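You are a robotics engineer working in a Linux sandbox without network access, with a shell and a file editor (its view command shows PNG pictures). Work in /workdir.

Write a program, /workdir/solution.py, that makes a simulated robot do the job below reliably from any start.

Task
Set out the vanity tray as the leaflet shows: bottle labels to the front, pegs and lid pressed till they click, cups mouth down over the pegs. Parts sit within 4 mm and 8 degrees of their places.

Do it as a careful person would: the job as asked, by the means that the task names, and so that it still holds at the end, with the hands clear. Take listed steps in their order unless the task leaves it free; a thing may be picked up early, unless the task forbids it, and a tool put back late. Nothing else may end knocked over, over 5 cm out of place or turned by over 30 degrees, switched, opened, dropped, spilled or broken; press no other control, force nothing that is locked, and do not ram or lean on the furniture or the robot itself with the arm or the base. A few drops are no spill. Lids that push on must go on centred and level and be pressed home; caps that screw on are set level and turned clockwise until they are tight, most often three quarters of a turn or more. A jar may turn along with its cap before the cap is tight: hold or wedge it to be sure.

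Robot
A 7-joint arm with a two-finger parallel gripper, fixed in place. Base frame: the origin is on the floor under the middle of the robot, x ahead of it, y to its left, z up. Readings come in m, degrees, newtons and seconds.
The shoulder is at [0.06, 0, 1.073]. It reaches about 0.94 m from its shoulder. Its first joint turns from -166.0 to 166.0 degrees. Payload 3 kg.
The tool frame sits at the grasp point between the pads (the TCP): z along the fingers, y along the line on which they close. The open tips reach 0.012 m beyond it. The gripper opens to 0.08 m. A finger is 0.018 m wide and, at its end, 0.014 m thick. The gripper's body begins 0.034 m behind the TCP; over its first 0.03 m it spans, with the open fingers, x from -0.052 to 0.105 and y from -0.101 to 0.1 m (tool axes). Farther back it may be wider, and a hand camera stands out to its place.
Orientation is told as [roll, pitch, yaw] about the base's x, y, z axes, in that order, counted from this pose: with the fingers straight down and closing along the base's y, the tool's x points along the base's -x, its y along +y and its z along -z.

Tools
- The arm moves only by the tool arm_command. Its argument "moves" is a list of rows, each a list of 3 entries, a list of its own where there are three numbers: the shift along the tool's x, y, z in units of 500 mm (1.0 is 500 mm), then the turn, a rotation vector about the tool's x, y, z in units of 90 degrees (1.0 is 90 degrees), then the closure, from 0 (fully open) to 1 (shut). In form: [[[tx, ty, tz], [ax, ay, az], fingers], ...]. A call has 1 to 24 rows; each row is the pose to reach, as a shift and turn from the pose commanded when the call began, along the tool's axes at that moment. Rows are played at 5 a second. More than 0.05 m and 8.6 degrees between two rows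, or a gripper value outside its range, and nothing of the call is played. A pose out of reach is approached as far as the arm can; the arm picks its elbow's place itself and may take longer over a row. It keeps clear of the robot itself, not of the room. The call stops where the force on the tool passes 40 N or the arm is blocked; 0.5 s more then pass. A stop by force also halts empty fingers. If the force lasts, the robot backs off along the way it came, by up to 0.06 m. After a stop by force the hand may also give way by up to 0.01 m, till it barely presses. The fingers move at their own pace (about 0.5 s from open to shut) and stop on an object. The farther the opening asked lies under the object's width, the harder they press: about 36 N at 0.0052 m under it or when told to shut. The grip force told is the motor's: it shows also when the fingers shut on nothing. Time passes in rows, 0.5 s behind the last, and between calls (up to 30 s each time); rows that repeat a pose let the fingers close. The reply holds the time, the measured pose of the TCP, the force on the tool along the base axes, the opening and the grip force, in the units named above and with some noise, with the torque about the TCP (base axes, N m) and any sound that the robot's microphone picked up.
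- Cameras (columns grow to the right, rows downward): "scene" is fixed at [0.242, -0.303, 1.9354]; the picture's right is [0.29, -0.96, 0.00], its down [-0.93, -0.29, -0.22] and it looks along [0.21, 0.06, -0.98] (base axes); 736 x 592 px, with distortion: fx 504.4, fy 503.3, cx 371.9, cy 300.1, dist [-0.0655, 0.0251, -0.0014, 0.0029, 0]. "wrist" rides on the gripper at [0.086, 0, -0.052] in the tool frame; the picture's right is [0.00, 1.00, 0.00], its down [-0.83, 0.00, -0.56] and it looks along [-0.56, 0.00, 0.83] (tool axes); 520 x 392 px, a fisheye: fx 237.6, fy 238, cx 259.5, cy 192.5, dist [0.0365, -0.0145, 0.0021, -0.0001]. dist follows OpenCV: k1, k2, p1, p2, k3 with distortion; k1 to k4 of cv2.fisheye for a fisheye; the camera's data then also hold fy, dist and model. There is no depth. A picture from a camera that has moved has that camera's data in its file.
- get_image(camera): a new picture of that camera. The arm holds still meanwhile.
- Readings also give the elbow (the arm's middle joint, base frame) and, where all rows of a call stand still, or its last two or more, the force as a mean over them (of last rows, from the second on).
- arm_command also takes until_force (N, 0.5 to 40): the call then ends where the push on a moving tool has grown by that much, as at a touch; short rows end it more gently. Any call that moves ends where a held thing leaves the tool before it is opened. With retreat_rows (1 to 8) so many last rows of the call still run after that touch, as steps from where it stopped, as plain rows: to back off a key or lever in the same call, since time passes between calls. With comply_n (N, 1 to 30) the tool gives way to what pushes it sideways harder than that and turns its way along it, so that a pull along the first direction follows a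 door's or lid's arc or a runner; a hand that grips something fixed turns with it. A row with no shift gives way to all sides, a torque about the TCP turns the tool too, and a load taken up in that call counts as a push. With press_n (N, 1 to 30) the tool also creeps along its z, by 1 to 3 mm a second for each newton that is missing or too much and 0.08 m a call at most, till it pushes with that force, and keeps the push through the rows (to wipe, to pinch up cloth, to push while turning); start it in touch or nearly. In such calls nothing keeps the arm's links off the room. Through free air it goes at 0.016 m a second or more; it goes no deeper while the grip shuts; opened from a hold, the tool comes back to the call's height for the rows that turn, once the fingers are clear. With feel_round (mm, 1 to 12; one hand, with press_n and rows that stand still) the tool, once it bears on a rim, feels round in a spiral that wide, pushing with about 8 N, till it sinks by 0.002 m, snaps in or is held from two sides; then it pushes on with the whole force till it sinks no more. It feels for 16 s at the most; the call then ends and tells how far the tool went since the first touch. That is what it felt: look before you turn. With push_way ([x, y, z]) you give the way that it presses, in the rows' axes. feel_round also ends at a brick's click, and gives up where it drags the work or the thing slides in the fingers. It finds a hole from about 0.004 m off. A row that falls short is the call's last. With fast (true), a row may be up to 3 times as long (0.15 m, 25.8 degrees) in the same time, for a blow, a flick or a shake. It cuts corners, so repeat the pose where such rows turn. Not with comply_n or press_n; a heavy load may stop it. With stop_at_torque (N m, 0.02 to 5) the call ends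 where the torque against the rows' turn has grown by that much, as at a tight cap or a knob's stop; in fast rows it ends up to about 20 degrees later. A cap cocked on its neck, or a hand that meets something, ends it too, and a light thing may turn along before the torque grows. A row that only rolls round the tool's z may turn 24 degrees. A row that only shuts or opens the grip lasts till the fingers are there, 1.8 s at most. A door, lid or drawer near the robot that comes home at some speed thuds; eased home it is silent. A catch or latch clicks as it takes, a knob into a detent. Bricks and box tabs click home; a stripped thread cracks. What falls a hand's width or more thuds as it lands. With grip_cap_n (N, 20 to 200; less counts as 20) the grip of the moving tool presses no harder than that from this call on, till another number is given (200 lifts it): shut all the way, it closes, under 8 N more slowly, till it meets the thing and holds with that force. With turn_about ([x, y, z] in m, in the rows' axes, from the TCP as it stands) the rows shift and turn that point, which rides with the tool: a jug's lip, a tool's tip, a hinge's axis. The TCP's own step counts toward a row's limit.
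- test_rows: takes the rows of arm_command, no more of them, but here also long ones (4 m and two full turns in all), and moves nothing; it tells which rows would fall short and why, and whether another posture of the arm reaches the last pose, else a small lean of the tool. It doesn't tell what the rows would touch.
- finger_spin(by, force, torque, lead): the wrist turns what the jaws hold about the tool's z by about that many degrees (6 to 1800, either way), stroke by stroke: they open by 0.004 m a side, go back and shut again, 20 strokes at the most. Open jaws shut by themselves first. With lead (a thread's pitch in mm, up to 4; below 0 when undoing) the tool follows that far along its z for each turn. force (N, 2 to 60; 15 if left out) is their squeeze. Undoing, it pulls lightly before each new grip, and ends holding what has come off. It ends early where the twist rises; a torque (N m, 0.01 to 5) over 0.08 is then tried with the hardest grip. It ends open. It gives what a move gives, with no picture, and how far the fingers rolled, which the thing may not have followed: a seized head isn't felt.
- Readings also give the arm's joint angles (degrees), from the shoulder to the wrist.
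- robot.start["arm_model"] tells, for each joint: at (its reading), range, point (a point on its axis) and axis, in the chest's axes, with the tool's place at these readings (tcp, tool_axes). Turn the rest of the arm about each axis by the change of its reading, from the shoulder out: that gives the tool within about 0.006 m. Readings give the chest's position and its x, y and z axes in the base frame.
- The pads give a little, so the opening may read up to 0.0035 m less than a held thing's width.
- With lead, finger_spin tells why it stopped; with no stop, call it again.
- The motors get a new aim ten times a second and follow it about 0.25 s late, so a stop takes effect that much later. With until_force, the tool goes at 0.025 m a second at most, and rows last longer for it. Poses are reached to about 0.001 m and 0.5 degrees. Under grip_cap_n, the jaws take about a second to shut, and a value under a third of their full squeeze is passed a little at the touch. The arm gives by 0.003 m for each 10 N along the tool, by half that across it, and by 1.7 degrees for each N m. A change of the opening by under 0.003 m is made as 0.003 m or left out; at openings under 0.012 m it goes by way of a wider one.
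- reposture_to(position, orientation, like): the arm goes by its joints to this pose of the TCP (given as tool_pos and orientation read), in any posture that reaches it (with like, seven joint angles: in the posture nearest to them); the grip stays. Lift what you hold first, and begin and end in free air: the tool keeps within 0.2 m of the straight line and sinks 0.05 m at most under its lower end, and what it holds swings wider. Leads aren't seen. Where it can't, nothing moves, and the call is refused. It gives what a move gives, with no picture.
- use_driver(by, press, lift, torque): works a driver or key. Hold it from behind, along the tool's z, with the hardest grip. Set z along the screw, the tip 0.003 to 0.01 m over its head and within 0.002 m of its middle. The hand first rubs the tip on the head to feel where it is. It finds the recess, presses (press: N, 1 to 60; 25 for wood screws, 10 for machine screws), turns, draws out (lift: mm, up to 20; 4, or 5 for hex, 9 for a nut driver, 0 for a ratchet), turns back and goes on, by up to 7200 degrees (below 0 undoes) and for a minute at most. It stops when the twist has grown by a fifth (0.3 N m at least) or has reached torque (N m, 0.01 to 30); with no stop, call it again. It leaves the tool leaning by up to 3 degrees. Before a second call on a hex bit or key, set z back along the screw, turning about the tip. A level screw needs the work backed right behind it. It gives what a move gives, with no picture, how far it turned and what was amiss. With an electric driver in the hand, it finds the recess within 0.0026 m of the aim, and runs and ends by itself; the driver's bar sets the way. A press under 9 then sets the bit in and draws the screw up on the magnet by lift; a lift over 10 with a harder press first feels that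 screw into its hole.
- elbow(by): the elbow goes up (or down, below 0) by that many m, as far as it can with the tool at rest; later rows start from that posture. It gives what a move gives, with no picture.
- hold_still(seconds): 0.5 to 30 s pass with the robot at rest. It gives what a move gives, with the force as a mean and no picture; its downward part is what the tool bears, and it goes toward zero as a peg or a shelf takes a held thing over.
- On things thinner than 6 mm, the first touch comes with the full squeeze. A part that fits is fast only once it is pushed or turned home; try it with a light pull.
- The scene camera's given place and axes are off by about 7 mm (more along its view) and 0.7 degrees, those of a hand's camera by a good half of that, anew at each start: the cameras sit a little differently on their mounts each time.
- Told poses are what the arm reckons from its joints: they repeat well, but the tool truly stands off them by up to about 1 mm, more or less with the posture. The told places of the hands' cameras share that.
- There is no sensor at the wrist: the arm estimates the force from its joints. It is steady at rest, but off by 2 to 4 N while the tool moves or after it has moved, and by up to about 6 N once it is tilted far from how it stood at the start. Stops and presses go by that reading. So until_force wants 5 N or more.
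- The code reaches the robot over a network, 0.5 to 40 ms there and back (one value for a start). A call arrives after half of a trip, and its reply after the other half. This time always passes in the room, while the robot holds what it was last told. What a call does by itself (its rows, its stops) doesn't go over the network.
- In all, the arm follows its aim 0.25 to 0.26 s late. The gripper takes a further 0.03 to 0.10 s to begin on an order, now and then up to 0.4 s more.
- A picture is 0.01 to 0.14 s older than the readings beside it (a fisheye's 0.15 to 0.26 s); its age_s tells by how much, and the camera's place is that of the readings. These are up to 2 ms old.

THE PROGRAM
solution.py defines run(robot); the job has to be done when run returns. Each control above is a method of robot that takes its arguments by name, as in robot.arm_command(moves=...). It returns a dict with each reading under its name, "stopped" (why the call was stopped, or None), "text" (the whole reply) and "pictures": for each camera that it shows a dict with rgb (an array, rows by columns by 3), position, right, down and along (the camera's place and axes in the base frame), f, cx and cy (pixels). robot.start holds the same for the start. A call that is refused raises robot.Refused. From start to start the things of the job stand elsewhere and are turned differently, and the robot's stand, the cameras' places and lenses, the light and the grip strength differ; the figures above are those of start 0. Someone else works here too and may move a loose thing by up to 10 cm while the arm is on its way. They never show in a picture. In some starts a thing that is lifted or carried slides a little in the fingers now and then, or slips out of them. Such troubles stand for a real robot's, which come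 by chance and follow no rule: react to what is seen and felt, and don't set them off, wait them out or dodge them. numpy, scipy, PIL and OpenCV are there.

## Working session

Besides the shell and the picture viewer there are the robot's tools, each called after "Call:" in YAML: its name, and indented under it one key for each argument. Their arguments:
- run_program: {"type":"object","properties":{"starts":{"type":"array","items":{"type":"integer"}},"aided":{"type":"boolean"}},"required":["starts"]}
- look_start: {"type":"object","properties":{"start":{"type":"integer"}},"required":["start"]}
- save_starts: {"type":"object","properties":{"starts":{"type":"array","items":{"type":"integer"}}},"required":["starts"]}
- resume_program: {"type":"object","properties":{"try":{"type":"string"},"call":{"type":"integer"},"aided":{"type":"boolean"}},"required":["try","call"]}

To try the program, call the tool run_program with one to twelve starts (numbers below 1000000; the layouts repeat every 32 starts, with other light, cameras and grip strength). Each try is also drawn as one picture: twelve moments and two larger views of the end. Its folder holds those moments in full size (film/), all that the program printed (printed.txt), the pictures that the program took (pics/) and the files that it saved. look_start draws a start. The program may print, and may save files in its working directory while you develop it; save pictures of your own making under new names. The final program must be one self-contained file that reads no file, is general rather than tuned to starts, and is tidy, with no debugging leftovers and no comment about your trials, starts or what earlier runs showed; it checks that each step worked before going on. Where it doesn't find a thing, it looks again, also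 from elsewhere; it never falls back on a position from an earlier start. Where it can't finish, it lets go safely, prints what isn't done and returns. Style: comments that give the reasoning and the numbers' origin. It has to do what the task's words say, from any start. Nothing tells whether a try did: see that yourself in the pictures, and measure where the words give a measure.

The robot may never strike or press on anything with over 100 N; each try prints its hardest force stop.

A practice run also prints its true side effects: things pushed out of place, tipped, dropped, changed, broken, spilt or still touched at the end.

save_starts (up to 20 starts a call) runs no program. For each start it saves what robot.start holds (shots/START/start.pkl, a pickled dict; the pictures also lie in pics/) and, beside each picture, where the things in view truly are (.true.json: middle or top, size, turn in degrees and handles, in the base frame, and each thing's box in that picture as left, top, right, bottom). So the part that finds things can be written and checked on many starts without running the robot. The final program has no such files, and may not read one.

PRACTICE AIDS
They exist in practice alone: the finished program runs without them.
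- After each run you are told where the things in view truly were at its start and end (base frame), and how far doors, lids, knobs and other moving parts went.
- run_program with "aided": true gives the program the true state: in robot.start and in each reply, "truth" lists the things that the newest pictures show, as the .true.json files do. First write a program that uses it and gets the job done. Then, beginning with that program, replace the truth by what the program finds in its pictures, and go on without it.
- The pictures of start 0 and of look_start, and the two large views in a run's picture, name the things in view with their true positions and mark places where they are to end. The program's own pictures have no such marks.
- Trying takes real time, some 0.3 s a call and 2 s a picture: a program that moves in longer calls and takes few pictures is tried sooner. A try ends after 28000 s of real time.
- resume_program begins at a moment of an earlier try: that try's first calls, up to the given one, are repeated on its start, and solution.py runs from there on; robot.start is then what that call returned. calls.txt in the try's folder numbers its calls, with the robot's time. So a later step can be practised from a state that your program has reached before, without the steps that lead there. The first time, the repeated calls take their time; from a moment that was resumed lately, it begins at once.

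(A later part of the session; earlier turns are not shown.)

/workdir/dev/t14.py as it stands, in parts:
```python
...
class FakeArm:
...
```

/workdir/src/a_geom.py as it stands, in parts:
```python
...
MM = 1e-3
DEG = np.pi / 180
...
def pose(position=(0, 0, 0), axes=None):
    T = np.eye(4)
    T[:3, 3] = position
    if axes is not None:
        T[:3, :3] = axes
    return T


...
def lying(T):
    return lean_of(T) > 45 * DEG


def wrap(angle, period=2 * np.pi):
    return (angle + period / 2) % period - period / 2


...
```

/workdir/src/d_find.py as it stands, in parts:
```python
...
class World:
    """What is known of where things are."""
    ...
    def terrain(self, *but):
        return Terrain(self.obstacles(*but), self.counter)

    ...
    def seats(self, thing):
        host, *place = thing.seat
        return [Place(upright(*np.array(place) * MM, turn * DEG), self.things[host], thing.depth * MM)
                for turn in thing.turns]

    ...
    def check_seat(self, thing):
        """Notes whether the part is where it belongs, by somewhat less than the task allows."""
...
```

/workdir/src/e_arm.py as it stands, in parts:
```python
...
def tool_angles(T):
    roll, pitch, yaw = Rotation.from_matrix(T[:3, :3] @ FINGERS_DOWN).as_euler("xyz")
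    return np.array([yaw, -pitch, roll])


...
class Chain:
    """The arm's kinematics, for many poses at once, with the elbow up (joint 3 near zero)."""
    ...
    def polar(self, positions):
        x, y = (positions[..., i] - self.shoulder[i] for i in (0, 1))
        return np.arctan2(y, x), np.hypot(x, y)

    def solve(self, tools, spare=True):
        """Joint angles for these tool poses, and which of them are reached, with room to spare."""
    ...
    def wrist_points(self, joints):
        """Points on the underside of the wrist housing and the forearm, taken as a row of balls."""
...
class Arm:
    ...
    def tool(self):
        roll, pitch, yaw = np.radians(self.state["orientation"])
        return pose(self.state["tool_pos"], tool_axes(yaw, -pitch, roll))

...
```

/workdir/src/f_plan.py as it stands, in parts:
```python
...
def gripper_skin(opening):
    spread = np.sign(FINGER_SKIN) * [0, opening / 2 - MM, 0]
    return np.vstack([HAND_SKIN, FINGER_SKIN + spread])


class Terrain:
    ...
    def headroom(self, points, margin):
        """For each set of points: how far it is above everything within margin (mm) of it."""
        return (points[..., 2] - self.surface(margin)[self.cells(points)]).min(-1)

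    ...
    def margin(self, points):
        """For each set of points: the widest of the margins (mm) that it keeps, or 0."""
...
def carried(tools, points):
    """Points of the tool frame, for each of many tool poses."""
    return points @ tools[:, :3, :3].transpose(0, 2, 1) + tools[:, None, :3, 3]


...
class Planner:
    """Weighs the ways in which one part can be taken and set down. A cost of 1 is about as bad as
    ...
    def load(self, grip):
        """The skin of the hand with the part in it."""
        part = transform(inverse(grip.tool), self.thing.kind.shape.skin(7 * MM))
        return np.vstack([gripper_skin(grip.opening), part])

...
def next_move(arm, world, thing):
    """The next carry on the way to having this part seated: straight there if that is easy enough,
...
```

Call:
run_program:
  starts: [4,5]
  aided: true

```text
start 4: the program ran to its end; ended at 1189 s after 474 calls; force stops 0; side effects: vt mini1 on the floor; picture: runs/031_start4/film.png
truly, at the start (base frame, m): hand wash dispenser middle [0.644, 0.463, 0.835], turned 69.0 degrees; amenity caddy middle [0.35, 0.409, 0.771], turned 66.0 degrees; shower cap carton middle [0.466, 0.658, 0.79], turned 106.0 degrees; cotton bud carton middle [0.563, 0.56, 0.79], turned 92.0 degrees; teal dental kit middle [0.326, 0.66, 0.84], turned 57.0 degrees; comb carton middle [0.305, 0.626, 0.82], turned 57.0 degrees; orange dental kit middle [0.286, 0.598, 0.84], turned 57.0 degrees; welcome sign middle [0.199, 0.46, 0.785], turned 57.0 degrees; rinse cup middle [0.77, -0.031, 0.782], turned -44.0 degrees; rinse cup middle [0.874, 0.04, 0.782], turned 136.0 degrees; shampoo miniature middle [0.541, 0.115, 0.781], turned -78.0 degrees; conditioner miniature middle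 [0.449, 0.146, 0.781], turned -120.0 degrees; shower gel miniature middle [0.508, 0.033, 0.781], turned 32.0 degrees; body lotion miniature middle [0.407, 0.193, 0.781], turned -12.0 degrees; china soap dish middle [0.24, 0.317, 0.751], turned -173.0 degrees; lavender soap middle [0.337, 0.238, 0.75], turned -36.0 degrees
truly, at the end (base frame, m): hand wash dispenser middle [0.749, 0.506, 0.765], turned 129.0 degrees; amenity caddy middle [0.35, 0.409, 0.771], turned 66.0 degrees; shower cap carton middle [0.466, 0.658, 0.79], turned 106.0 degrees; cotton bud carton middle [0.563, 0.56, 0.79], turned 92.0 degrees; teal dental kit middle [0.326, 0.66, 0.84], turned 57.0 degrees; comb carton middle [0.305, 0.626, 0.82], turned 57.0 degrees; orange dental kit middle [0.286, 0.598, 0.84], turned 57.0 degrees; welcome sign middle [0.569, 0.246, 0.795], turned -16.0 degrees; rinse cup middle [0.77, -0.031, 0.782], turned -44.0 degrees; rinse cup middle [0.874, 0.04, 0.782], turned 136.0 degrees; shampoo miniature middle [0.509, 0.277, 0.791], turned -45.0 degrees; shower gel miniature middle [0.573, 0.212, 0.791], turned -48.0 degrees; body lotion miniature middle [0.605, 0.18, 0.791], turned -44.0 degrees; lavender soap middle [0.337, 0.238, 0.75], turned -36.0 degrees; cotton pad jar middle [0.847, -0.081, 0.768], turned -5.0 degrees; cup peg middle [0.762, -0.2, 0.785], turned -39.0 degrees
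dispenser: the dispenser slipped out of the fingers.
The dispenser is nowhere to be seen.
shampoo: the shampoo slipped out of the fingers.
shampoo: the conditioner slipped out of the fingers.
There is no way to take the conditioner and set it in.
shower gel: the shower gel slipped out of the fingers.
sign: the sign slipped out of the fingers.
There is no way to take the sign and set it in.
The dispenser is nowhere to be seen.
There is no way to take the conditioner and set it in.
There is no way to take the sign and set it in.
Not done: left peg, right peg, left cup, right cup, jar, lid, caddy, yellow carton, pink carton, orange kit, comb, teal kit, dispenser, dish, soap, conditioner, sign.

start 5: the program ran to its end; ended at 737 s after 316 calls; force stops 0; side effects: none; picture: runs/031_start5/film.png
truly, at the start (base frame, m): hand wash dispenser middle [0.501, 0.556, 0.835], turned 172.0 degrees; amenity caddy middle [0.359, 0.398, 0.771], turned 46.0 degrees; shower cap carton middle [0.438, 0.448, 0.79], turned 50.0 degrees; cotton bud carton middle [0.268, 0.432, 0.79], turned -150.0 degrees; teal dental kit middle [0.395, 0.683, 0.84], turned 42.0 degrees; comb carton middle [0.366, 0.656, 0.82], turned 42.0 degrees; orange dental kit middle [0.34, 0.633, 0.84], turned 42.0 degrees; welcome sign middle [0.22, 0.523, 0.785], turned 42.0 degrees; rinse cup middle [0.783, -0.017, 0.782], turned -63.0 degrees; rinse cup middle [0.839, 0.087, 0.782], turned -31.0 degrees; shampoo miniature middle [0.431, 0.153, 0.781], turned 46.0 degrees; conditioner miniature middle [0.613, 0.521, 0.781], turned -124.0 degrees; shower gel miniature middle [0.63, -0.005, 0.781], turned 0.0 degrees; body lotion miniature middle [0.252, 0.265, 0.781],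 turned 167.0 degrees; china soap dish middle [0.227, 0.345, 0.751], turned -117.0 degrees; lavender soap middle [0.325, 0.223, 0.75], turned -33.0 degrees
truly, at the end (base frame, m): hand wash dispenser middle [0.502, 0.58, 0.769], turned 21.0 degrees; amenity caddy middle [0.359, 0.398, 0.771], turned 46.0 degrees; shower cap carton middle [0.438, 0.448, 0.79], turned 50.0 degrees; cotton bud carton middle [0.268, 0.432, 0.79], turned -150.0 degrees; teal dental kit middle [0.394, 0.684, 0.84], turned 43.0 degrees; comb carton middle [0.365, 0.657, 0.82], turned 43.0 degrees; orange dental kit middle [0.339, 0.634, 0.84], turned 43.0 degrees; welcome sign middle [0.32, 0.466, 0.741], turned 33.0 degrees; rinse cup middle [0.783, -0.017, 0.782], turned -63.0 degrees; rinse cup middle [0.839, 0.087, 0.782], turned -31.0 degrees; shampoo miniature middle [0.508, 0.276, 0.791], turned -42.0 degrees; conditioner miniature middle [0.634, 0.383, 0.754], turned -120.0 degrees; shower gel miniature middle [0.573, 0.212, 0.791], turned -47.0 degrees; body lotion miniature middle [0.605, 0.18, 0.791], turned -45.0 degrees; china soap dish middle [0.227, 0.345, 0.751], turned -117.0 degrees; lavender soap middle [0.325, 0.223, 0.75], turned -33.0 degrees
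dispenser: the dispenser slipped out of the fingers.
There is no way to take the dispenser and set it in.
shampoo: the shampoo slipped out of the fingers.
conditioner: the conditioner slipped out of the fingers.
There is no way to take the conditioner and set it in.
shower gel: the shower gel slipped out of the fingers.
shower gel: the shower gel slipped out of the fingers.
sign: the sign slipped out of the fingers.
There is no way to take the sign and set it in.
There is no way to take the dispenser and set it in.
There is no way to take the conditioner and set it in.
There is no way to take the sign and set it in.
Not done: left peg, right peg, left cup, right cup, jar, lid, caddy, yellow carton, pink carton, orange kit, comb, teal kit, dispenser, dish, soap, conditioner, sign.
```

```bash
cd /workdir; cut -c1-170 runs/031_start4/notes.txt | grep -v "search \|there " | head -150
```

```text
calibrated 0.988 [-0.9 -0.2  0.2]
calibrated 0.985 [ 0. -0.  0.]
dispenser seat cost 0.0 w 23.4 [90. -0.] call 32
  latest 0.55
  hover 0.47 [-0.1  0.5 -0. ] 1.6
  alike 270 270 240 0
  closed w23.8 f32.5 s0.70 r0.71 [-0.7 -1.  -0. ]
   at [0.586, 0.4407, 0.971]
   STOPPED DROPPED in row 5: the held thing left the tool call 43
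TROUBLE the dispenser slipped out of the fingers 43
   relocate dispenser 0.16 [-164.9  -51.3    0. ] 0
   relocate dispenser 0.11 [-75.9 -39.5  15.4] 10
   afar 0.13
   relocate dispenser 0.17 [-36.5 -23.5  28.8] 90
   relocate dispenser 0.08 [227.4  66.7  -0. ] 0
   TRUTH dispenser [0.749, 0.506, 0.765] tilt 91 yaw 129.0 [0.724, 0.807] err None lean 0
TROUBLE lost dispenser
shampoo seat cost 0.0 w 20 [90. -0.] call 92
  latest 0.46
  hover 0.58 [1.  0.2 0.3] 0.0
  closed w19.9 f32.7 s0.71 r0.66 [-0.3 -0.  -0.1]
   at [0.5077, 0.2755, 0.8805]
   STOPPED DROPPED in row 5: the held thing left the tool call 101
TROUBLE the shampoo slipped out of the fingers 101
   relocate shampoo 0.78 [ 21.2 -93.5  14. ] 90
   relocate shampoo 0.72 [ 21.2 -93.7  14. ] 90
   ends [np.float32(309.45166), np.float32(203.6405)]
   TRUTH shampoo [0.5, 0.152, 0.754] tilt 90 yaw -45.0 [0.736, 0.772] err [-0.4  0.3 -0.7] lean 90
conditioner ASIDE cost 0.3 w 20 [45. -8.] call 114
  latest 0.58
  hover 0.70 [ 0.2 -0.4  0.3] 0.0
conditioner ASIDE cost 0.3 w 20 [90. -8.] call 118
  latest 0.61
  hover 0.48 [-0.2 -0.3 -0.1] 0.0
  closed w19.9 f32.5 s0.71 r0.71 [-0.5  1.  -0.3]
   at [0.5528, 0.0633, 0.874]
   HEARD thud, thud, thud call 127
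   STOPPED DROPPED in row 7: the held thing left the tool call 127
TROUBLE the conditioner slipped out of the fingers 127
   relocate conditioner 0.26 [73.6 51.9 33.9] 90
   relocate conditioner 0.22 [-106.5  116.3    6.7] 18
   afar 0.35
   relocate conditioner 0.29 [-1.3  0.   0. ] 91
   relocate conditioner 0.26 [-0.   1.1  0. ] 91
   TRUTH conditioner [-0.103, -0.727, 0.014] tilt 90 yaw 177.0 [-0.003, 0.031] err None lean 0
shampoo ASIDE cost 10.6 w 28.000701772429615 [  0. -62.] call 174
  latest 0.00
  hover 0.00 [2.8 2.9 0. ] -0.1
  alike 7 7 7 1
   relocate shampoo 0.61 [-43.2  45.4   0.1] 90
   relocate shampoo 0.64 [-43.   45.3  -0.1] 91
   ends [np.float32(281.36255), np.float32(186.17523)]
   TRUTH shampoo [0.457, 0.198, 0.754] tilt 90 yaw 134.0 [0.735, 0.773] err [-0.9  0.1 -1.2] lean 91
body lotion ASIDE cost 0.6 w 20 [-150.    8.] call 190
  latest 0.54
  hover 0.67 [-0.9 -0.5  0.2] 0.0
  closed w19.9 f32.9 s0.82 r0.78 [ 0.2 -0.2 -0.3]
  gauge 0.97 [0. 0. 0.] slid 0.97 [0.  0.  0.1] 209
  label None
  lowered [0. 0.] [0.2 0.1 0.5] of 0 [-1.9, 1.9, 2.0] 212
  after 0.73 rival 0.00 [ 0.7 -0.4 -0. ] 0.0
shampoo ASIDE cost 5.1 w 28.000632995138265 [-180.  -67.] call 215
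  latest 0.42
  hover 0.57 [-0.2 -0.5  0.5] -0.0
  alike 149 149 107 0
  closed w26.6 f33.6 s0.75 r0.71 [-0.   0.5 -0.5]
  gauge 0.83 [-0.3 -0.1  0.1] slid 0.91 [-0.8 -0.   0.3] 232
  refit 0.83 turned 0.90 [-0.9 -0.   0.3] 1
  lowered [0. 0.] [-0.6 -0.1  0.9] of 0 [-0.6, 2.0, 0.4] 235
  after 0.85 rival 0.00 [-0.8 -0.2  0. ] 0.0
shampoo seat cost 0.3 w 20 [90.  8.] call 238
  latest 0.57
  hover 0.54 [-0.3  1.2 -0.1] 0.0
shampoo seat cost 0.3 w 20 [90.  8.] call 244
  latest 0.64
  hover 0.63 [-0.1  0.2 -0.1] 0.0
  closed w19.9 f33.3 s0.73 r0.69 [-0.  -0.2 -0.6]
  gauge 0.76 [ 0.3 -0.4 -0.1] slid 0.77 [ 0.2 -0.4 -0.3] 257
  label -2
  host 0.92 tray [ 0.6  0.7 -0.4]
  lowered [0. 0.] [0.3 0.3 1.1] of 10.0 [-1.4, 2.8, 3.5] 260
  after 0.48 rival 0.00 [0.5 0.6 0.1] 0.0
  label after -2
   afar 0.30
   relocate conditioner 0.32 [-1.7  4.7 -3. ] 93
   relocate conditioner 0.29 [-1.5  4.8 -3.1] 93
   ends [np.float32(142.73596), np.float32(134.56604)]
   TRUTH conditioner [-0.103, -0.727, 0.014] tilt 90 yaw 177.0 [-0.003, 0.031] err [932.4 983.2 753.5] lean 93
TROUBLE no way conditioner
shower gel seat cost 0.0 w 20 [90. -0.] call 297
  latest 0.65
  hover 0.66 [-0.4  0.8 -0.1] 0.0
  closed w19.9 f33.4 s0.87 r0.76 [ 0.  -0.2 -0.3]
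   at [0.5719, 0.2127, 0.8792]
   STOPPED DROPPED in row 11: the held thing left the tool call 307
TROUBLE the shower gel slipped out of the fingers 307
   relocate shower gel 0.70 [ -7.  -46.3  14. ] 89
   relocate shower gel 0.66 [ -7.2 -46.2  14. ] 88
   ends [np.float32(292.0), np.float32(176.89111)]
   TRUTH shower gel [0.534, 0.136, 0.754] tilt 90 yaw -45.0 [0.737, 0.771] err [0.7 1.1 0.5] lean 88
shower gel ASIDE cost 1.3 w 28.00065391764186 [-0. 44.] call 319
  latest 0.50
  hover 0.54 [-1.4 -1.4 -0. ] 0.2
  alike 133 133 105 0
  closed w26.9 f32.9 s0.78 r0.68 [-0.1 -0.2  0.1]
  gauge 0.80 [-0.1  0.4  0.2] slid 0.80 [-0.3  0.4  0.8] 337
  refit 0.80 turned 0.81 [-0.2  0.4  0.5] 0
  lowered [0. 0.] [-0.1  0.2  1. ] of 0 [-2.2, 3.5, 1.5] 340
  after 0.59 rival 0.00 [-0.1  1.   0.4] 0.0
shower gel seat cost 0.3 w 20 [90.  8.] call 343
  latest 0.66
  hover 0.66 [-1.3 -1.5  0.2] 0.0
shower gel seat cost 0.3 w 20 [90. -8.] call 350
  latest 0.82
  hover 0.82 [ 0.2 -1.1 -0.1] 0.0
  closed w19.9 f33.3 s0.92 r0.90 [ 0.1 -0.   0.1]
  gauge 0.77 [-0.1  0.6  0.1] slid 0.77 [-0.3  0.6  0.5] 365
  label 0.0
  host 0.96 tray [-0.1 -0.2  0.6]
  lowered [0. 0.] [0.3 0.6 0.2] of 10.0 [-0.8, 1.8, 1.8] 368
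  after 0.56 rival 0.00 [ 0.5  0.  -0.1] 0.0
  label after -4
body lotion seat cost 2.5 w 20 [90. -0.] call 371
  latest 0.71
  hover 0.68 [-1.4  1.5 -0.1] 0.0
  closed w19.7 f32.5 s0.80 r0.69 [ 0.  -0.3 -0.5]
  gauge 0.86 [ 0.3 -0.1 -0.2] slid 0.86 [ 0.2 -0.1 -0. ] 385
  label -6
  host 0.93 tray [ 0.1 -0.3  0.2]
  lowered [0. 0.] [0.6 0.2 0.2] of 10.0 [-1.2, 2.5, 5.2] 387
  after 0.66 rival 0.00 [0.6 0.2 0.2] 0.0
  label after 2
sign seat cost 0.0 w 3 [ 0. -0.] call 390
  latest 0.87
  holder 0.75 [ 0.6  0.2 -0.3]
  hover 0.88 [0.8 0.1 0.1] 0.1
  closed w2.6 f33.4 s0.68 r0.79 [-0.1 -0.1 -0.2]
   at [0.6296, 0.1864, 0.9322]
   HEARD thud call 399
   STOPPED DROPPED in row 15: the held thing left the tool call 399
TROUBLE the sign slipped out of the fingers 399
   relocate sign 0.46 [-13.9 107.8  21.4] 91
   relocate sign 0.47 [-14.  107.9  21.3] 91
   afar 0.40
   marks [0.9 0.9]
   TRUTH sign [0.569, 0.246, 0.795] tilt 31 yaw -16.0 [0.76, 0.83] err [ 18.4  77.1 -34.8] lean 91
TROUBLE no way sign
   afar 0.14
   relocate dispenser 0.19 [-35.  -22.9  28.4] 90
   relocate dispenser 0.07 [167.3  -8.3  28.4] 90
```

View /workdir/runs/031_start4/film.png

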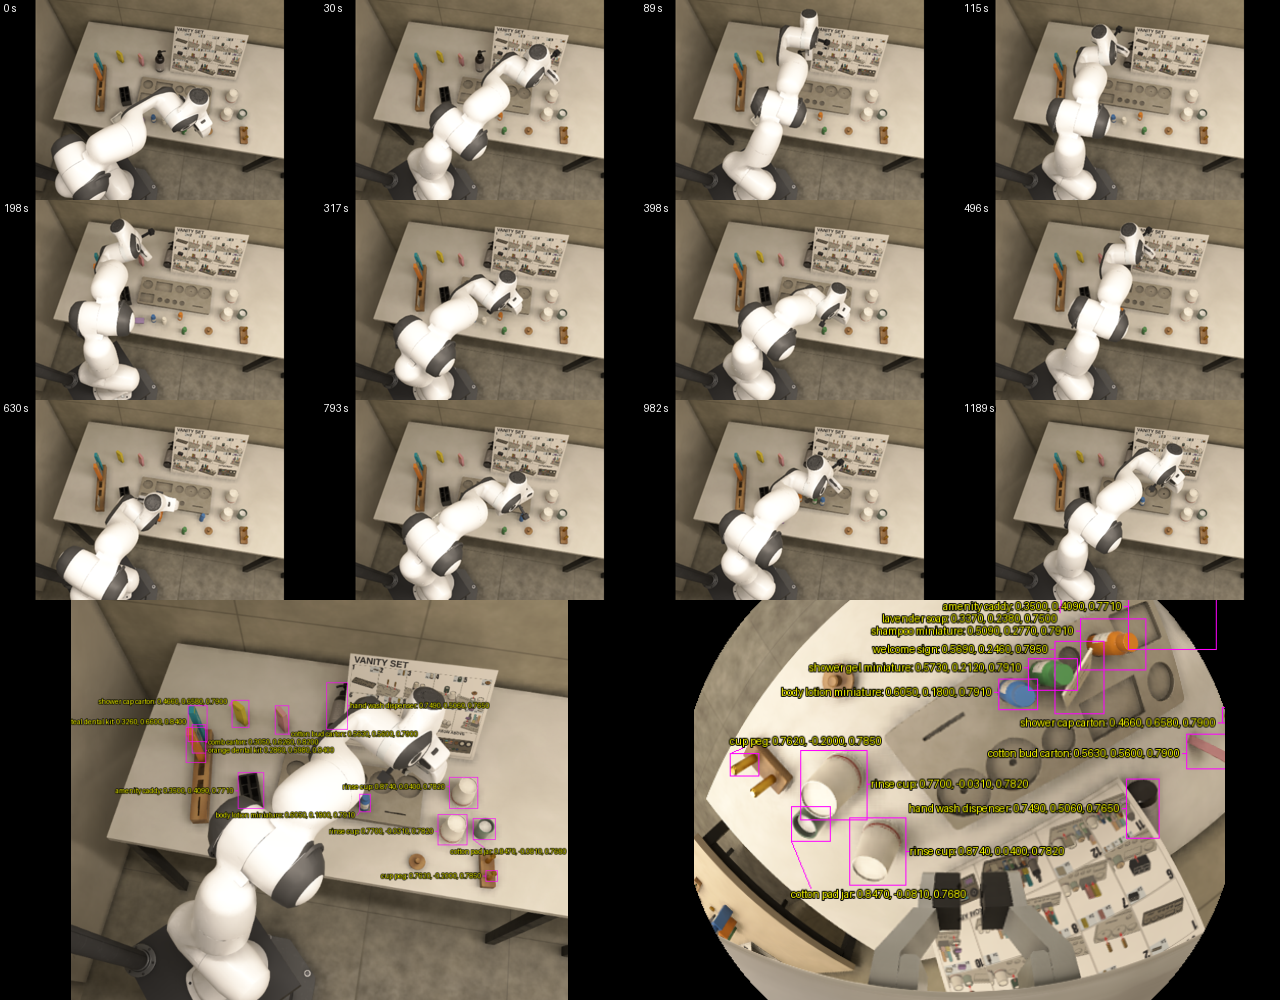

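```bash
cd /workdir && cat dev/fall.py | head -30; cat > dev/t60.py <<'EOF'
import pickle,glob,re,numpy as np
for f in sorted(glob.glob('/workdir/runs/*/log.pkl')):
    d=f.split('/')[-2]
    try: L=pickle.load(open(f,'rb')); notes=open(f.replace('log.pkl','notes.txt')).read().split('\n')
    except Exception as e: continue
    C=L['calls']; base=L.get('base',0)
    for i,(n,kw,out) in enumerate(C):
        s=out.get('stopped') or ''
        if 'left the tool' in s and 'DROPPED' not in s:
            # find grasp call
            j=i
            while j>0 and not ('grip_cap_n' in C[j][1] or C[j][0]=='hold_still'): j-=1
            g=C[j][2]
            name=[p['holding'] for p in L['pics'] if p['call']<=base+i+1 and p['holding']][-1:]
            k=[m for m,l in enumerate(notes) if 'left the tool' in l and l.endswith('call %d'%(base+i+1))]
            after=[l.strip()[:60] for l in notes[k[0]+1:k[0]+12] if 'TRUTH' in l or ('relocate' in l and 'there' not in l)][:1] if k else ''
            print(d,name,'dt %.1f'%(out['clock']-g['clock']),'calls',i-j,'rise %.0f'%(1000*(out['tool_pos'][2]-g['tool_pos'][2])),'xy %.0f'%(1000*np.hypot(*(np.array(out['tool_pos'])-g['tool_pos'])[:2])),s[:22],'of',len(kw['moves']),'w %.0f'%(1000*out['width']),after)
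EOF
python3 dev/t60.py
```

```text
exec(open('/workdir/dev/common.py').read())
def views_after(d,call,n):
    L=pickle.load(open(d+'/log.pkl','rb')); i=[k for k,m in enumerate(L['pics']) if m['call']>call][0]
    L,V=load_run(d,i,i+n); return L,V
def world_at(L,v):
    W=World(); W.counter=L['counter']
    for k,p in v.meta['poses'].items(): W.things[k].pose=p
    for t in W.things.values():
        if t.seat and t.pose is not None:
            t.clicked=True; t.seated=W.things[t.seat[0]].pose is not None and W.in_seat(t); t.clicked=t.seated
    W.extent=Delaunay([p[:2,3] for p in L['pics'][20]['poses'].values() if p is not None])
    return W
def around(v,p,w=150,s=2.5):
    c=v.project(np.array(p)[None])[0][0]; return crop((v.rgb*1.2).clip(0,255).astype(np.uint8),c[0],c[1],w,w,s)
010_start0 ['right peg'] dt 0.0 calls 0 rise 0 xy 0 stopped in row 2: the  of 2 w 51 []
011_start0 ['right peg'] dt 0.0 calls 0 rise 0 xy 0 stopped in row 2: the  of 2 w 50 []
011_start0 ['left cup'] dt 0.0 calls 0 rise 0 xy 0 stopped in row 2: the  of 2 w 51 []
013_start0 ['right peg'] dt 0.0 calls 0 rise 0 xy 0 stopped in row 2: the  of 2 w 50 ['relocate left cup 0.23 [ 33.8 -94.1 -10.6]']
013_start0 ['right peg'] dt 0.0 calls 0 rise 0 xy 0 stopped in row 2: the  of 2 w 49 ['relocate left cup 0.23 [ 33.8 -94.1 -10.6]']
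013_start0 ['left cup'] dt 0.0 calls 0 rise 0 xy 0 stopped in row 2: the  of 2 w 48 ['relocate right cup 0.61 [2.8 4.7 0.1]']
013_start0 ['right cup'] dt 1.3 calls 2 rise 46 xy 56 stopped in row 4: the  of 12 w 48 ['relocate right cup 0.61 [2.8 4.7 0.1]']
013_start0 ['right cup'] dt 0.0 calls 0 rise 0 xy 0 stopped in row 2: the  of 2 w 50 []
013_start0 ['right cup'] dt 0.0 calls 0 rise 0 xy 0 stopped in row 2: the  of 2 w 50 ['relocate right cup 0.32 [ 18.  -79.2   0. ]']
013_start0 ['right cup'] dt 0.0 calls 0 rise 0 xy 0 stopped in row 2: the  of 2 w 48 ['relocate right cup 0.32 [ 18.  -79.2   0. ]']
013_start0 ['right cup'] dt 1.7 calls 2 rise 89 xy 39 stopped in row 5: the  of 11 w 48 ['relocate right cup 0.32 [ 18.  -79.2   0. ]']
021_start1 ['left cup'] dt 0.4 calls 1 rise 0 xy 0 stopped in row 1: the  of 2 w 55 []
021_start32 ['left cup'] dt 27.6 calls 21 rise -1 xy 189 stopped in row 2: the  of 2 w 54 []
021_start4 ['right peg'] dt 0.5 calls 1 rise 0 xy 0 stopped in row 1: the  of 2 w 55 []
021_start5 ['right peg'] dt 0.5 calls 1 rise 0 xy 0 stopped in row 1: the  of 2 w 55 []
022_start33 ['right peg'] dt 67.2 calls 43 rise -4 xy 142 stopped in row 2: the  of 2 w 55 []
022_start33 ['left cup'] dt 28.8 calls 21 rise 1 xy 95 stopped in row 2: the  of 2 w 51 []
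022_start36 ['right peg'] dt 33.2 calls 22 rise -4 xy 171 stopped in row 2: the  of 2 w 55 []
022_start8 ['right peg'] dt 0.5 calls 1 rise 0 xy 0 stopped in row 1: the  of 2 w 55 []
024_start12 ['right peg'] dt 39.7 calls 22 rise -4 xy 227 stopped in row 2: the  of 2 w 55 []
024_start12 ['left cup'] dt 29.9 calls 20 rise -0 xy 118 stopped in row 2: the  of 2 w 54 []
024_start12 ['lid'] dt 2.8 calls 2 rise 108 xy 144 stopped in row 10: the of 22 w 0 ['relocate lid 0.62 [  4.8 -25.8  -0.2]']
024_start13 ['right peg'] dt 30.5 calls 20 rise -4 xy 213 stopped in row 2: the  of 2 w 53 []
024_start13 ['left cup'] dt 28.7 calls 20 rise 1 xy 108 stopped in row 2: the  of 2 w 54 []
024_start15 ['left cup'] dt 29.1 calls 19 rise 0 xy 203 stopped in row 2: the  of 2 w 55 []
024_start15 ['soap'] dt 4.0 calls 2 rise 125 xy 161 stopped in row 16: the of 24 w 0 ['relocate soap 0.71 [ 53.1 -41.8  -0. ]']
024_start15 ['shampoo'] dt 1.6 calls 2 rise 25 xy 28 stopped in row 4: the  of 24 w 0 ['relocate shampoo 0.64 [  2.5 -27.1   0. ]']
025_start16 ['orange kit'] dt 1.6 calls 2 rise 61 xy 5 stopped in row 4: the  of 18 w 0 ['relocate orange kit 0.55 [-104.8  152.2    8.8] 80']
025_start17 ['right cup'] dt 0.5 calls 1 rise 0 xy 0 stopped in row 1: the  of 2 w 55 []
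026_start2 ['right peg'] dt 30.2 calls 20 rise -4 xy 176 stopped in row 2: the  of 2 w 54 []
026_start2 ['left cup'] dt 36.9 calls 21 rise -3 xy 177 stopped in row 2: the  of 2 w 50 ['relocate right cup 0.72 [   1.9 -176.2    0.2] 0']
026_start2 ['left cup'] dt 1.0 calls 1 rise 0 xy 0 stopped in row 2: the  of 2 w 50 ['relocate right cup 0.72 [   1.9 -176.2    0.2] 0']
026_start2 ['right cup'] dt 0.9 calls 2 rise 18 xy 0 stopped in row 1: the  of 12 w 56 ['relocate right cup 0.72 [   1.9 -176.2    0.2] 0']
026_start2 ['right cup'] dt 37.0 calls 24 rise 0 xy 12 stopped in row 2: the  of 2 w 50 []
026_start2 ['sign'] dt 2.4 calls 2 rise 54 xy 136 stopped in row 8: the  of 24 w 0 ['relocate sign 0.66 [-12.8 -60.4   1.4] 90']
026_start3 ['right peg'] dt 0.5 calls 1 rise 0 xy 0 stopped in row 1: the  of 2 w 55 []
026_start3 ['left cup'] dt 0.5 calls 1 rise 0 xy 0 stopped in row 1: the  of 2 w 55 []
026_start7 ['right peg'] dt 33.9 calls 21 rise -4 xy 162 stopped in row 2: the  of 2 w 49 []
026_start7 ['left cup'] dt 35.5 calls 20 rise -2 xy 117 stopped in row 2: the  of 2 w 55 []
026_start7 ['soap'] dt 2.0 calls 2 rise 123 xy 35 stopped in row 6: the  of 18 w 0 ['TRUTH soap [0.419, 0.422, 0.75] tilt 0 yaw -155.0 [0.74, 0.7']
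026_start9 ['conditioner'] dt 1.5 calls 2 rise 41 xy 43 stopped in row 4: the  of 13 w 0 ['relocate conditioner 0.70 [-36.7 -23.3   0.1] 0']
028_start10 ['left peg'] dt 0.6 calls 1 rise -0 xy 0 stopped in row 1: the  of 2 w 55 ['relocate left cup 0.67 [12.2 12.2 -0.2] 0']
028_start10 ['left cup'] dt 98.1 calls 36 rise -2 xy 51 stopped in row 2: the  of 2 w 55 []
028_start10 ['left cup'] dt 46.3 calls 29 rise 21 xy 171 stopped in row 2: the  of 2 w 54 []
028_start11 ['teal kit'] dt 1.6 calls 2 rise 155 xy 1 stopped in row 5: the  of 24 w 0 ['relocate teal kit 0.52 [ 158.3 -138.5    8.5] 91']
028_start11 ['teal kit'] dt 2.1 calls 2 rise 195 xy 0 stopped in row 6: the  of 24 w 0 ['relocate teal kit 0.55 [ 149.9 -118.7    8.6] 90']
030_start19 ['right peg'] dt 29.9 calls 20 rise -4 xy 150 stopped in row 2: the  of 2 w 54 []
030_start19 ['left cup'] dt 26.9 calls 19 rise 0 xy 110 stopped in row 2: the  of 2 w 55 []
030_start20 ['right peg'] dt 0.7 calls 1 rise 0 xy 0 stopped in row 2: the  of 2 w 55 []
030_start20 ['left cup'] dt 27.9 calls 19 rise -1 xy 162 stopped in row 2: the  of 2 w 53 []
030_start21 ['right peg'] dt 0.4 calls 1 rise 0 xy 0 stopped in row 1: the  of 2 w 55 []
030_start21 ['soap'] dt 1.3 calls 2 rise 64 xy 4 stopped in row 4: the  of 24 w 0 ['relocate soap 0.79 [26.9 13.1 -1.2] 0']
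030_start21 ['body lotion'] dt 2.0 calls 2 rise 27 xy 95 stopped in row 7: the  of 15 w 0 ['relocate body lotion 0.69 [-45.6  -7.7  13.9] 91']
030_start21 ['body lotion'] dt 1.5 calls 2 rise 49 xy 43 stopped in row 4: the  of 15 w 0 ['relocate body lotion 0.72 [-41.4   6.2   0.1] 0']
031_start5 ['shower gel'] dt 1.8 calls 2 rise 25 xy 20 stopped in row 6: the  of 23 w 0 ['relocate shower gel 0.61 [ -8.3 -13.7   0. ] 0']
```

```bash
cd /workdir && sed -i 's/t.seated=W.things\[t.seat\[0\]\].pose is not None and W.in_seat(t); t.clicked=t.seated/W.check_seat(t); t.clicked=t.seated/' dev/fall.py; python3 dev/story.py 031_start5; grep "TRUTH\|TIMES" runs/031_start5/notes.txt | cut -c1-200; cat dev/t36.py; cat dev/t14.py | head -30
```

```text
== 031_start5
dispenser seat c0 @34 DROP <dispenser 0.37 l91> <dispenser 0.35 l91> (t91/91 e4) !!no way dispenser
shampoo seat c1 @77 DROP <shampoo 0.52 l2> <shampoo 0.52 l0> (t0/0 e0); seat c0 @119; seat c0 @123 v
conditioner seat c7 @142 thud DROP <condition 0.85 l89> <condition 0.82 l89> (t90/89 e1) !!no way conditioner
shower gel seat c0 @168 DROP <shower ge 0.79 l90> <shower ge 0.70 l89> (t90/89 e2); ASIDE c1 @190 v; seat c0 @213; seat c0 @219 !!the shower gel slipped out of the fingers  <shower ge 0.61 l0> (t0/0 e1); seat c0 @238; seat c0 @243 v
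sign seat c0 @286 DROP <sign 0.62 l91> <sign 0.66 l91> (t90/89 e1) !!no way sign !!no way dispenser !!no way conditioner !!no way sign
Not done: left peg, right peg, left cup, right cup, jar, lid, caddy, yellow carton, pink carton, orange kit, comb, teal kit, dispenser, dish, soap, conditioner, sign.
   TRUTH dispenser [0.502, 0.58, 0.769] tilt 91 yaw 21.0 [0.727, 0.81] err [ 3.7  0.5 -2.4] lean 91
   TRUTH shampoo [0.493, 0.243, 0.801] tilt 0 yaw -26.0 [0.76, 0.843] err [-0.1 -0.1  0.1] lean 0
   TRUTH conditioner [0.634, 0.383, 0.754] tilt 90 yaw -120.0 [0.739, 0.769] err [-0.5  0.9  0. ] lean 89
   TRUTH shower gel [0.582, 0.088, 0.754] tilt 90 yaw -45.0 [0.737, 0.771] err [1.8 1.3 0.4] lean 89
   TRUTH shower gel [0.522, 0.111, 0.781] tilt 0 yaw 165.0 [0.74, 0.823] err [1.  0.  0.1] lean 0
   TRUTH sign [0.32, 0.466, 0.741] tilt 90 yaw 33.0 [0.74, 0.743] err [-0.4 -0.1 -0.9] lean 89
TIMES 490 cpu 223 {'arm_command': (189, 200), 'get_image': (104, 56), 'reposture_to': (23, 11)}
import sys; args=sys.argv[1:]; sys.argv=sys.argv[:1]
exec(open('/workdir/dev/t14.py').read())
rng=np.random.default_rng(int(args[0]))
names=args[1:] or ['left peg','left cup','jar','lid','yellow carton','orange kit','comb','teal kit','dispenser','shampoo','body lotion','sign']
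for name in names:
  for rep in range(3):
    n=int(rng.integers(12)); W,ch=world_of(n); th=W.things[name]
    for o in W.things.values():
        if o is th: break
        if o.seat: o.pose=W.seats(o)[0].pose; o.seated=True
    a,b=th.pose[:2,3],W.seats(th)[0].pose[:2,3]; ter=W.terrain(th)
    for _ in range(500):
        p=a+rng.uniform(0,1)*(b-a)+rng.normal(0,0.03,2); lie=th.kind.lies[0]
        T=upright(*p,W.counter,rng.uniform(0,6.28))@th.kind.resting(*lie)
        sk=transform(T,th.kind.shape.skin(7*MM)); h=ter.height[ter.cells(sk)]-W.counter
        if h.max()<0.001: break
        if h.max()<0.022 and np.median(h)>0.009: T=shifted(T,h.max()*UP); break
    th.pose=T; out=[]; t0=time.time()
    for k in range(6):
        m=next_move(ch,W,th)
        if m.grip is None: out.append('NONE'); break
        t=lambda P:round(tool_angles(P@m.grip.tool)[1]/DEG)
        out.append('%s%s %.1f (%d>%d)'%('' if m.thing is th else m.thing.name+' ','seat' if m.place.host else 'lay' if lying(m.place.pose) else 'stand',m.cost,t(m.thing.pose),t(m.place.pose)))
        m.thing.pose=m.place.pose; ch.after(m)
        if m.place.host: break
    print(name,n,'z%.0f'%(1000*(sk[:,2].min()+T[2,3]*0-W.counter+h.max())),'%.0fs'%(time.time()-t0),'; '.join(out),flush=True)
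exec(open('/workdir/dev/common.py').read())
class FakeArm:
    def __init__(s,ch): s.chain=ch; s.go(pose((0.55,0,1.05),tool_axes(0)))
    def go(s,T): s.tool=T; s.joints=s.chain.solve(T[None])[0][0]
    def after(s,m): s.go(over(m.thing,m.place.pose@m.grip.tool,m.grip.opening))
def world_of(n):
    poses,counter,start=pickle.load(open(f'tmp/world{n}.pkl','rb'))
    W=World(); W.counter=counter; ch=Chain(start)
    tr=truth_of(pickle.load(open(SURVEYS[n]+'/log.pkl','rb')))
    for k,T in poses.items():
        th=W.things[k]; th.pose=T
        if th.kind is BOTTLE: th.pose=T@upright(0,0,0,-truth_err(th,tr)[1]*DEG)
    W.extent=Delaunay([t.pose[:2,3] for t in W.things.values()])
    return W,FakeArm(ch)
def plan_all(W,ch,until=None):
    out=[]
    for th in W.things.values():
        if not th.seat: continue
        if th.name==until: break
        for k in range(5):
            m=next_move(ch,W,th)
            if m.grip is None: out.append('%s NONE'%th.name); th.pose=W.seats(th)[0].pose; break
            if m.place.host is None:
                out.append('[%s: %s aside %.1f t%.0f]'%(th.name,m.thing.name,m.cost,tool_angles(m.grip.tool)[1]/DEG)); m.thing.pose=m.place.pose; ch.after(m); continue
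            if m.cost>6.6 or k: out.append('%s %.1f t%.0f'%(th.name,m.cost,tool_angles(m.grip.tool)[1]/DEG))
            th.pose=m.place.pose; ch.after(m); break
        th.seated=True
    return out
if __name__=='__main__' and len(sys.argv)>1:
  for n in map(int,sys.argv[1:]):
```

View /workdir/runs/031_start5/film.png

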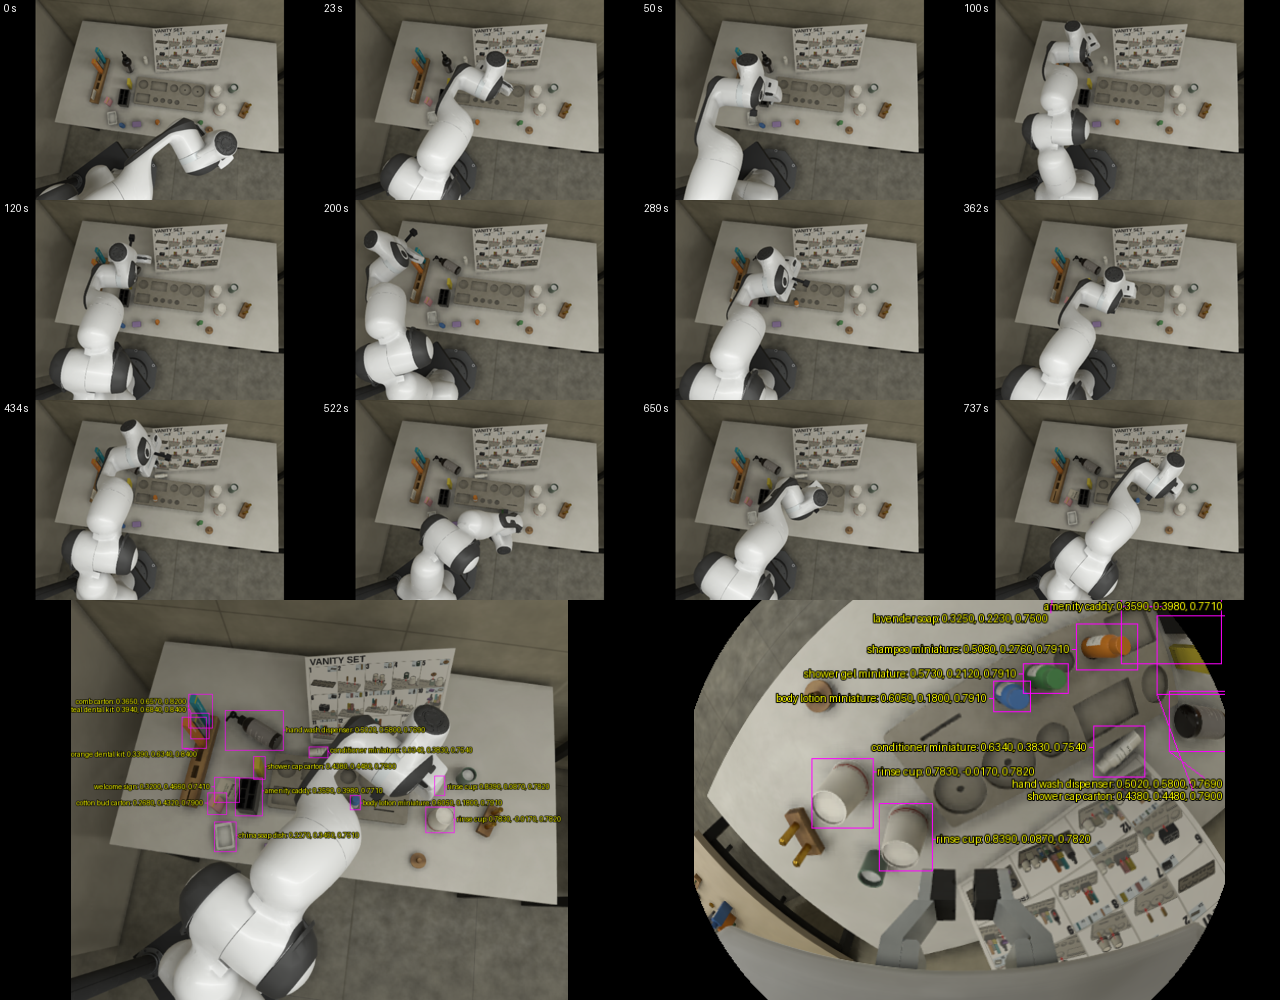

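```bash
cd /workdir && cat > dev/t61.py <<'EOF'
# why is there no way?  RUN CALL NAME
import sys; args=sys.argv[1:]; sys.argv=sys.argv[:1]
exec(open('/workdir/dev/t14.py').read())
def world_end(d,call,tidy=None):
    L=pickle.load(open('/workdir/runs/'+d+'/log.pkl','rb'))
    later=[p for p in L['pics'] if p['call']>call]
    poses=later[0]['poses'] if later else {k:v[0] for k,v in L['end'].items()}
    W=World(); W.counter=L['counter']
    for k,p in poses.items(): W.things[k].pose=p
    W.extent=Delaunay([p[:2,3] for p in L['pics'][15]['poses'].values() if p is not None])
    for t in W.things.values():
        if t.name==tidy: tidy=None
        if t.seat and tidy: t.pose=W.seats(t)[0].pose
        if t.seat and t.pose is not None: t.clicked=True; W.check_seat(t); t.clicked=t.seated
    return W,FakeArm(Chain(L['start']))
def why(W,ch,th):
    P=Planner(ch,W,th); g=P.grips
    print(th.name,'polar',np.round(ch.chain.polar(th.pose[:3,3]),2),'axis vs bearing',round(wrap(np.arctan2(th.pose[1,2],th.pose[0,2])-ch.chain.polar(th.pose[:3,3])[0])/DEG),'grips',len(g),'feasible',np.isfinite(P.taking).sum())
    tools=np.array([th.pose@x.tool for x in g]); 
    if not len(g): return
    j,r=ch.chain.solve(tools); m=[P.terrain.margin(carried(tools[i:i+1],gripper_skin(g[i].opening)))[0] for i in range(len(g))]
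    w=P.terrain.headroom(ch.chain.wrist_points(j),8)>4*MM
    print(' reached',r.sum(),'margin',(np.array(m)>0).sum(),'wrist',(w&r).sum())
    print(' ',[(round(tool_angles(T)[1]/DEG),round(np.degrees(np.arcsin(-T[:3,2]@th.pose[:3,2]))),round(x.tool[2,3]*1000),round(c,1)) for T,x,c in zip(tools,g,P.taking) if np.isfinite(c)][::3])
    return P
def chain_of(W,ch,th):
    out=[]
    for k in range(6):
        m=next_move(ch,W,th)
        if m.grip is None: out.append('NONE'); break
        t=lambda P:round(tool_angles(P@m.grip.tool)[1]/DEG)
        out.append('%s%s %.1f (%d>%d)'%('' if m.thing is th else m.thing.name+' ','seat' if m.place.host else 'lay' if lying(m.place.pose) else 'stand',m.cost,t(m.thing.pose),t(m.place.pose)))
        m.thing.pose=m.place.pose; ch.after(m)
        if m.place.host: break
    return '; '.join(out)
if __name__=='__main__' and args:
    for name in args[2:]:
        W,ch=world_end(args[0],int(args[1]),name); th=W.things[name]
        P=why(W,ch,th); print('  ->',chain_of(W,ch,th))
EOF
python3 dev/t61.py 031_start5 400 dispenser conditioner sign
```

```text
dispenser polar [0.8  0.68] axis vs bearing 63 grips 42 feasible 22
 reached 22 margin 42 wrist 22
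  [(-28, 27, 104, np.float64(5.8)), (-16, 15, 104, np.float64(0.4)), (-4, 3, 104, np.float64(0.1)), (-20, -21, 104, np.float64(3.5)), (-20, 19, 85, np.float64(2.6)), (-8, 7, 85, np.float64(0.3)), (4, -5, 85, np.float64(0.2)), (-16, -17, 85, np.float64(1.9))]
  -> lay 10.3 (0>1); stand 6.8 (20>-70); seat 0.3 (0>0)
conditioner polar [0.65 0.67] axis vs bearing -67 grips 0 feasible 0
  -> NONE
sign polar [1.13 0.55] axis vs bearing -121 grips 0 feasible 0
  -> NONE
```

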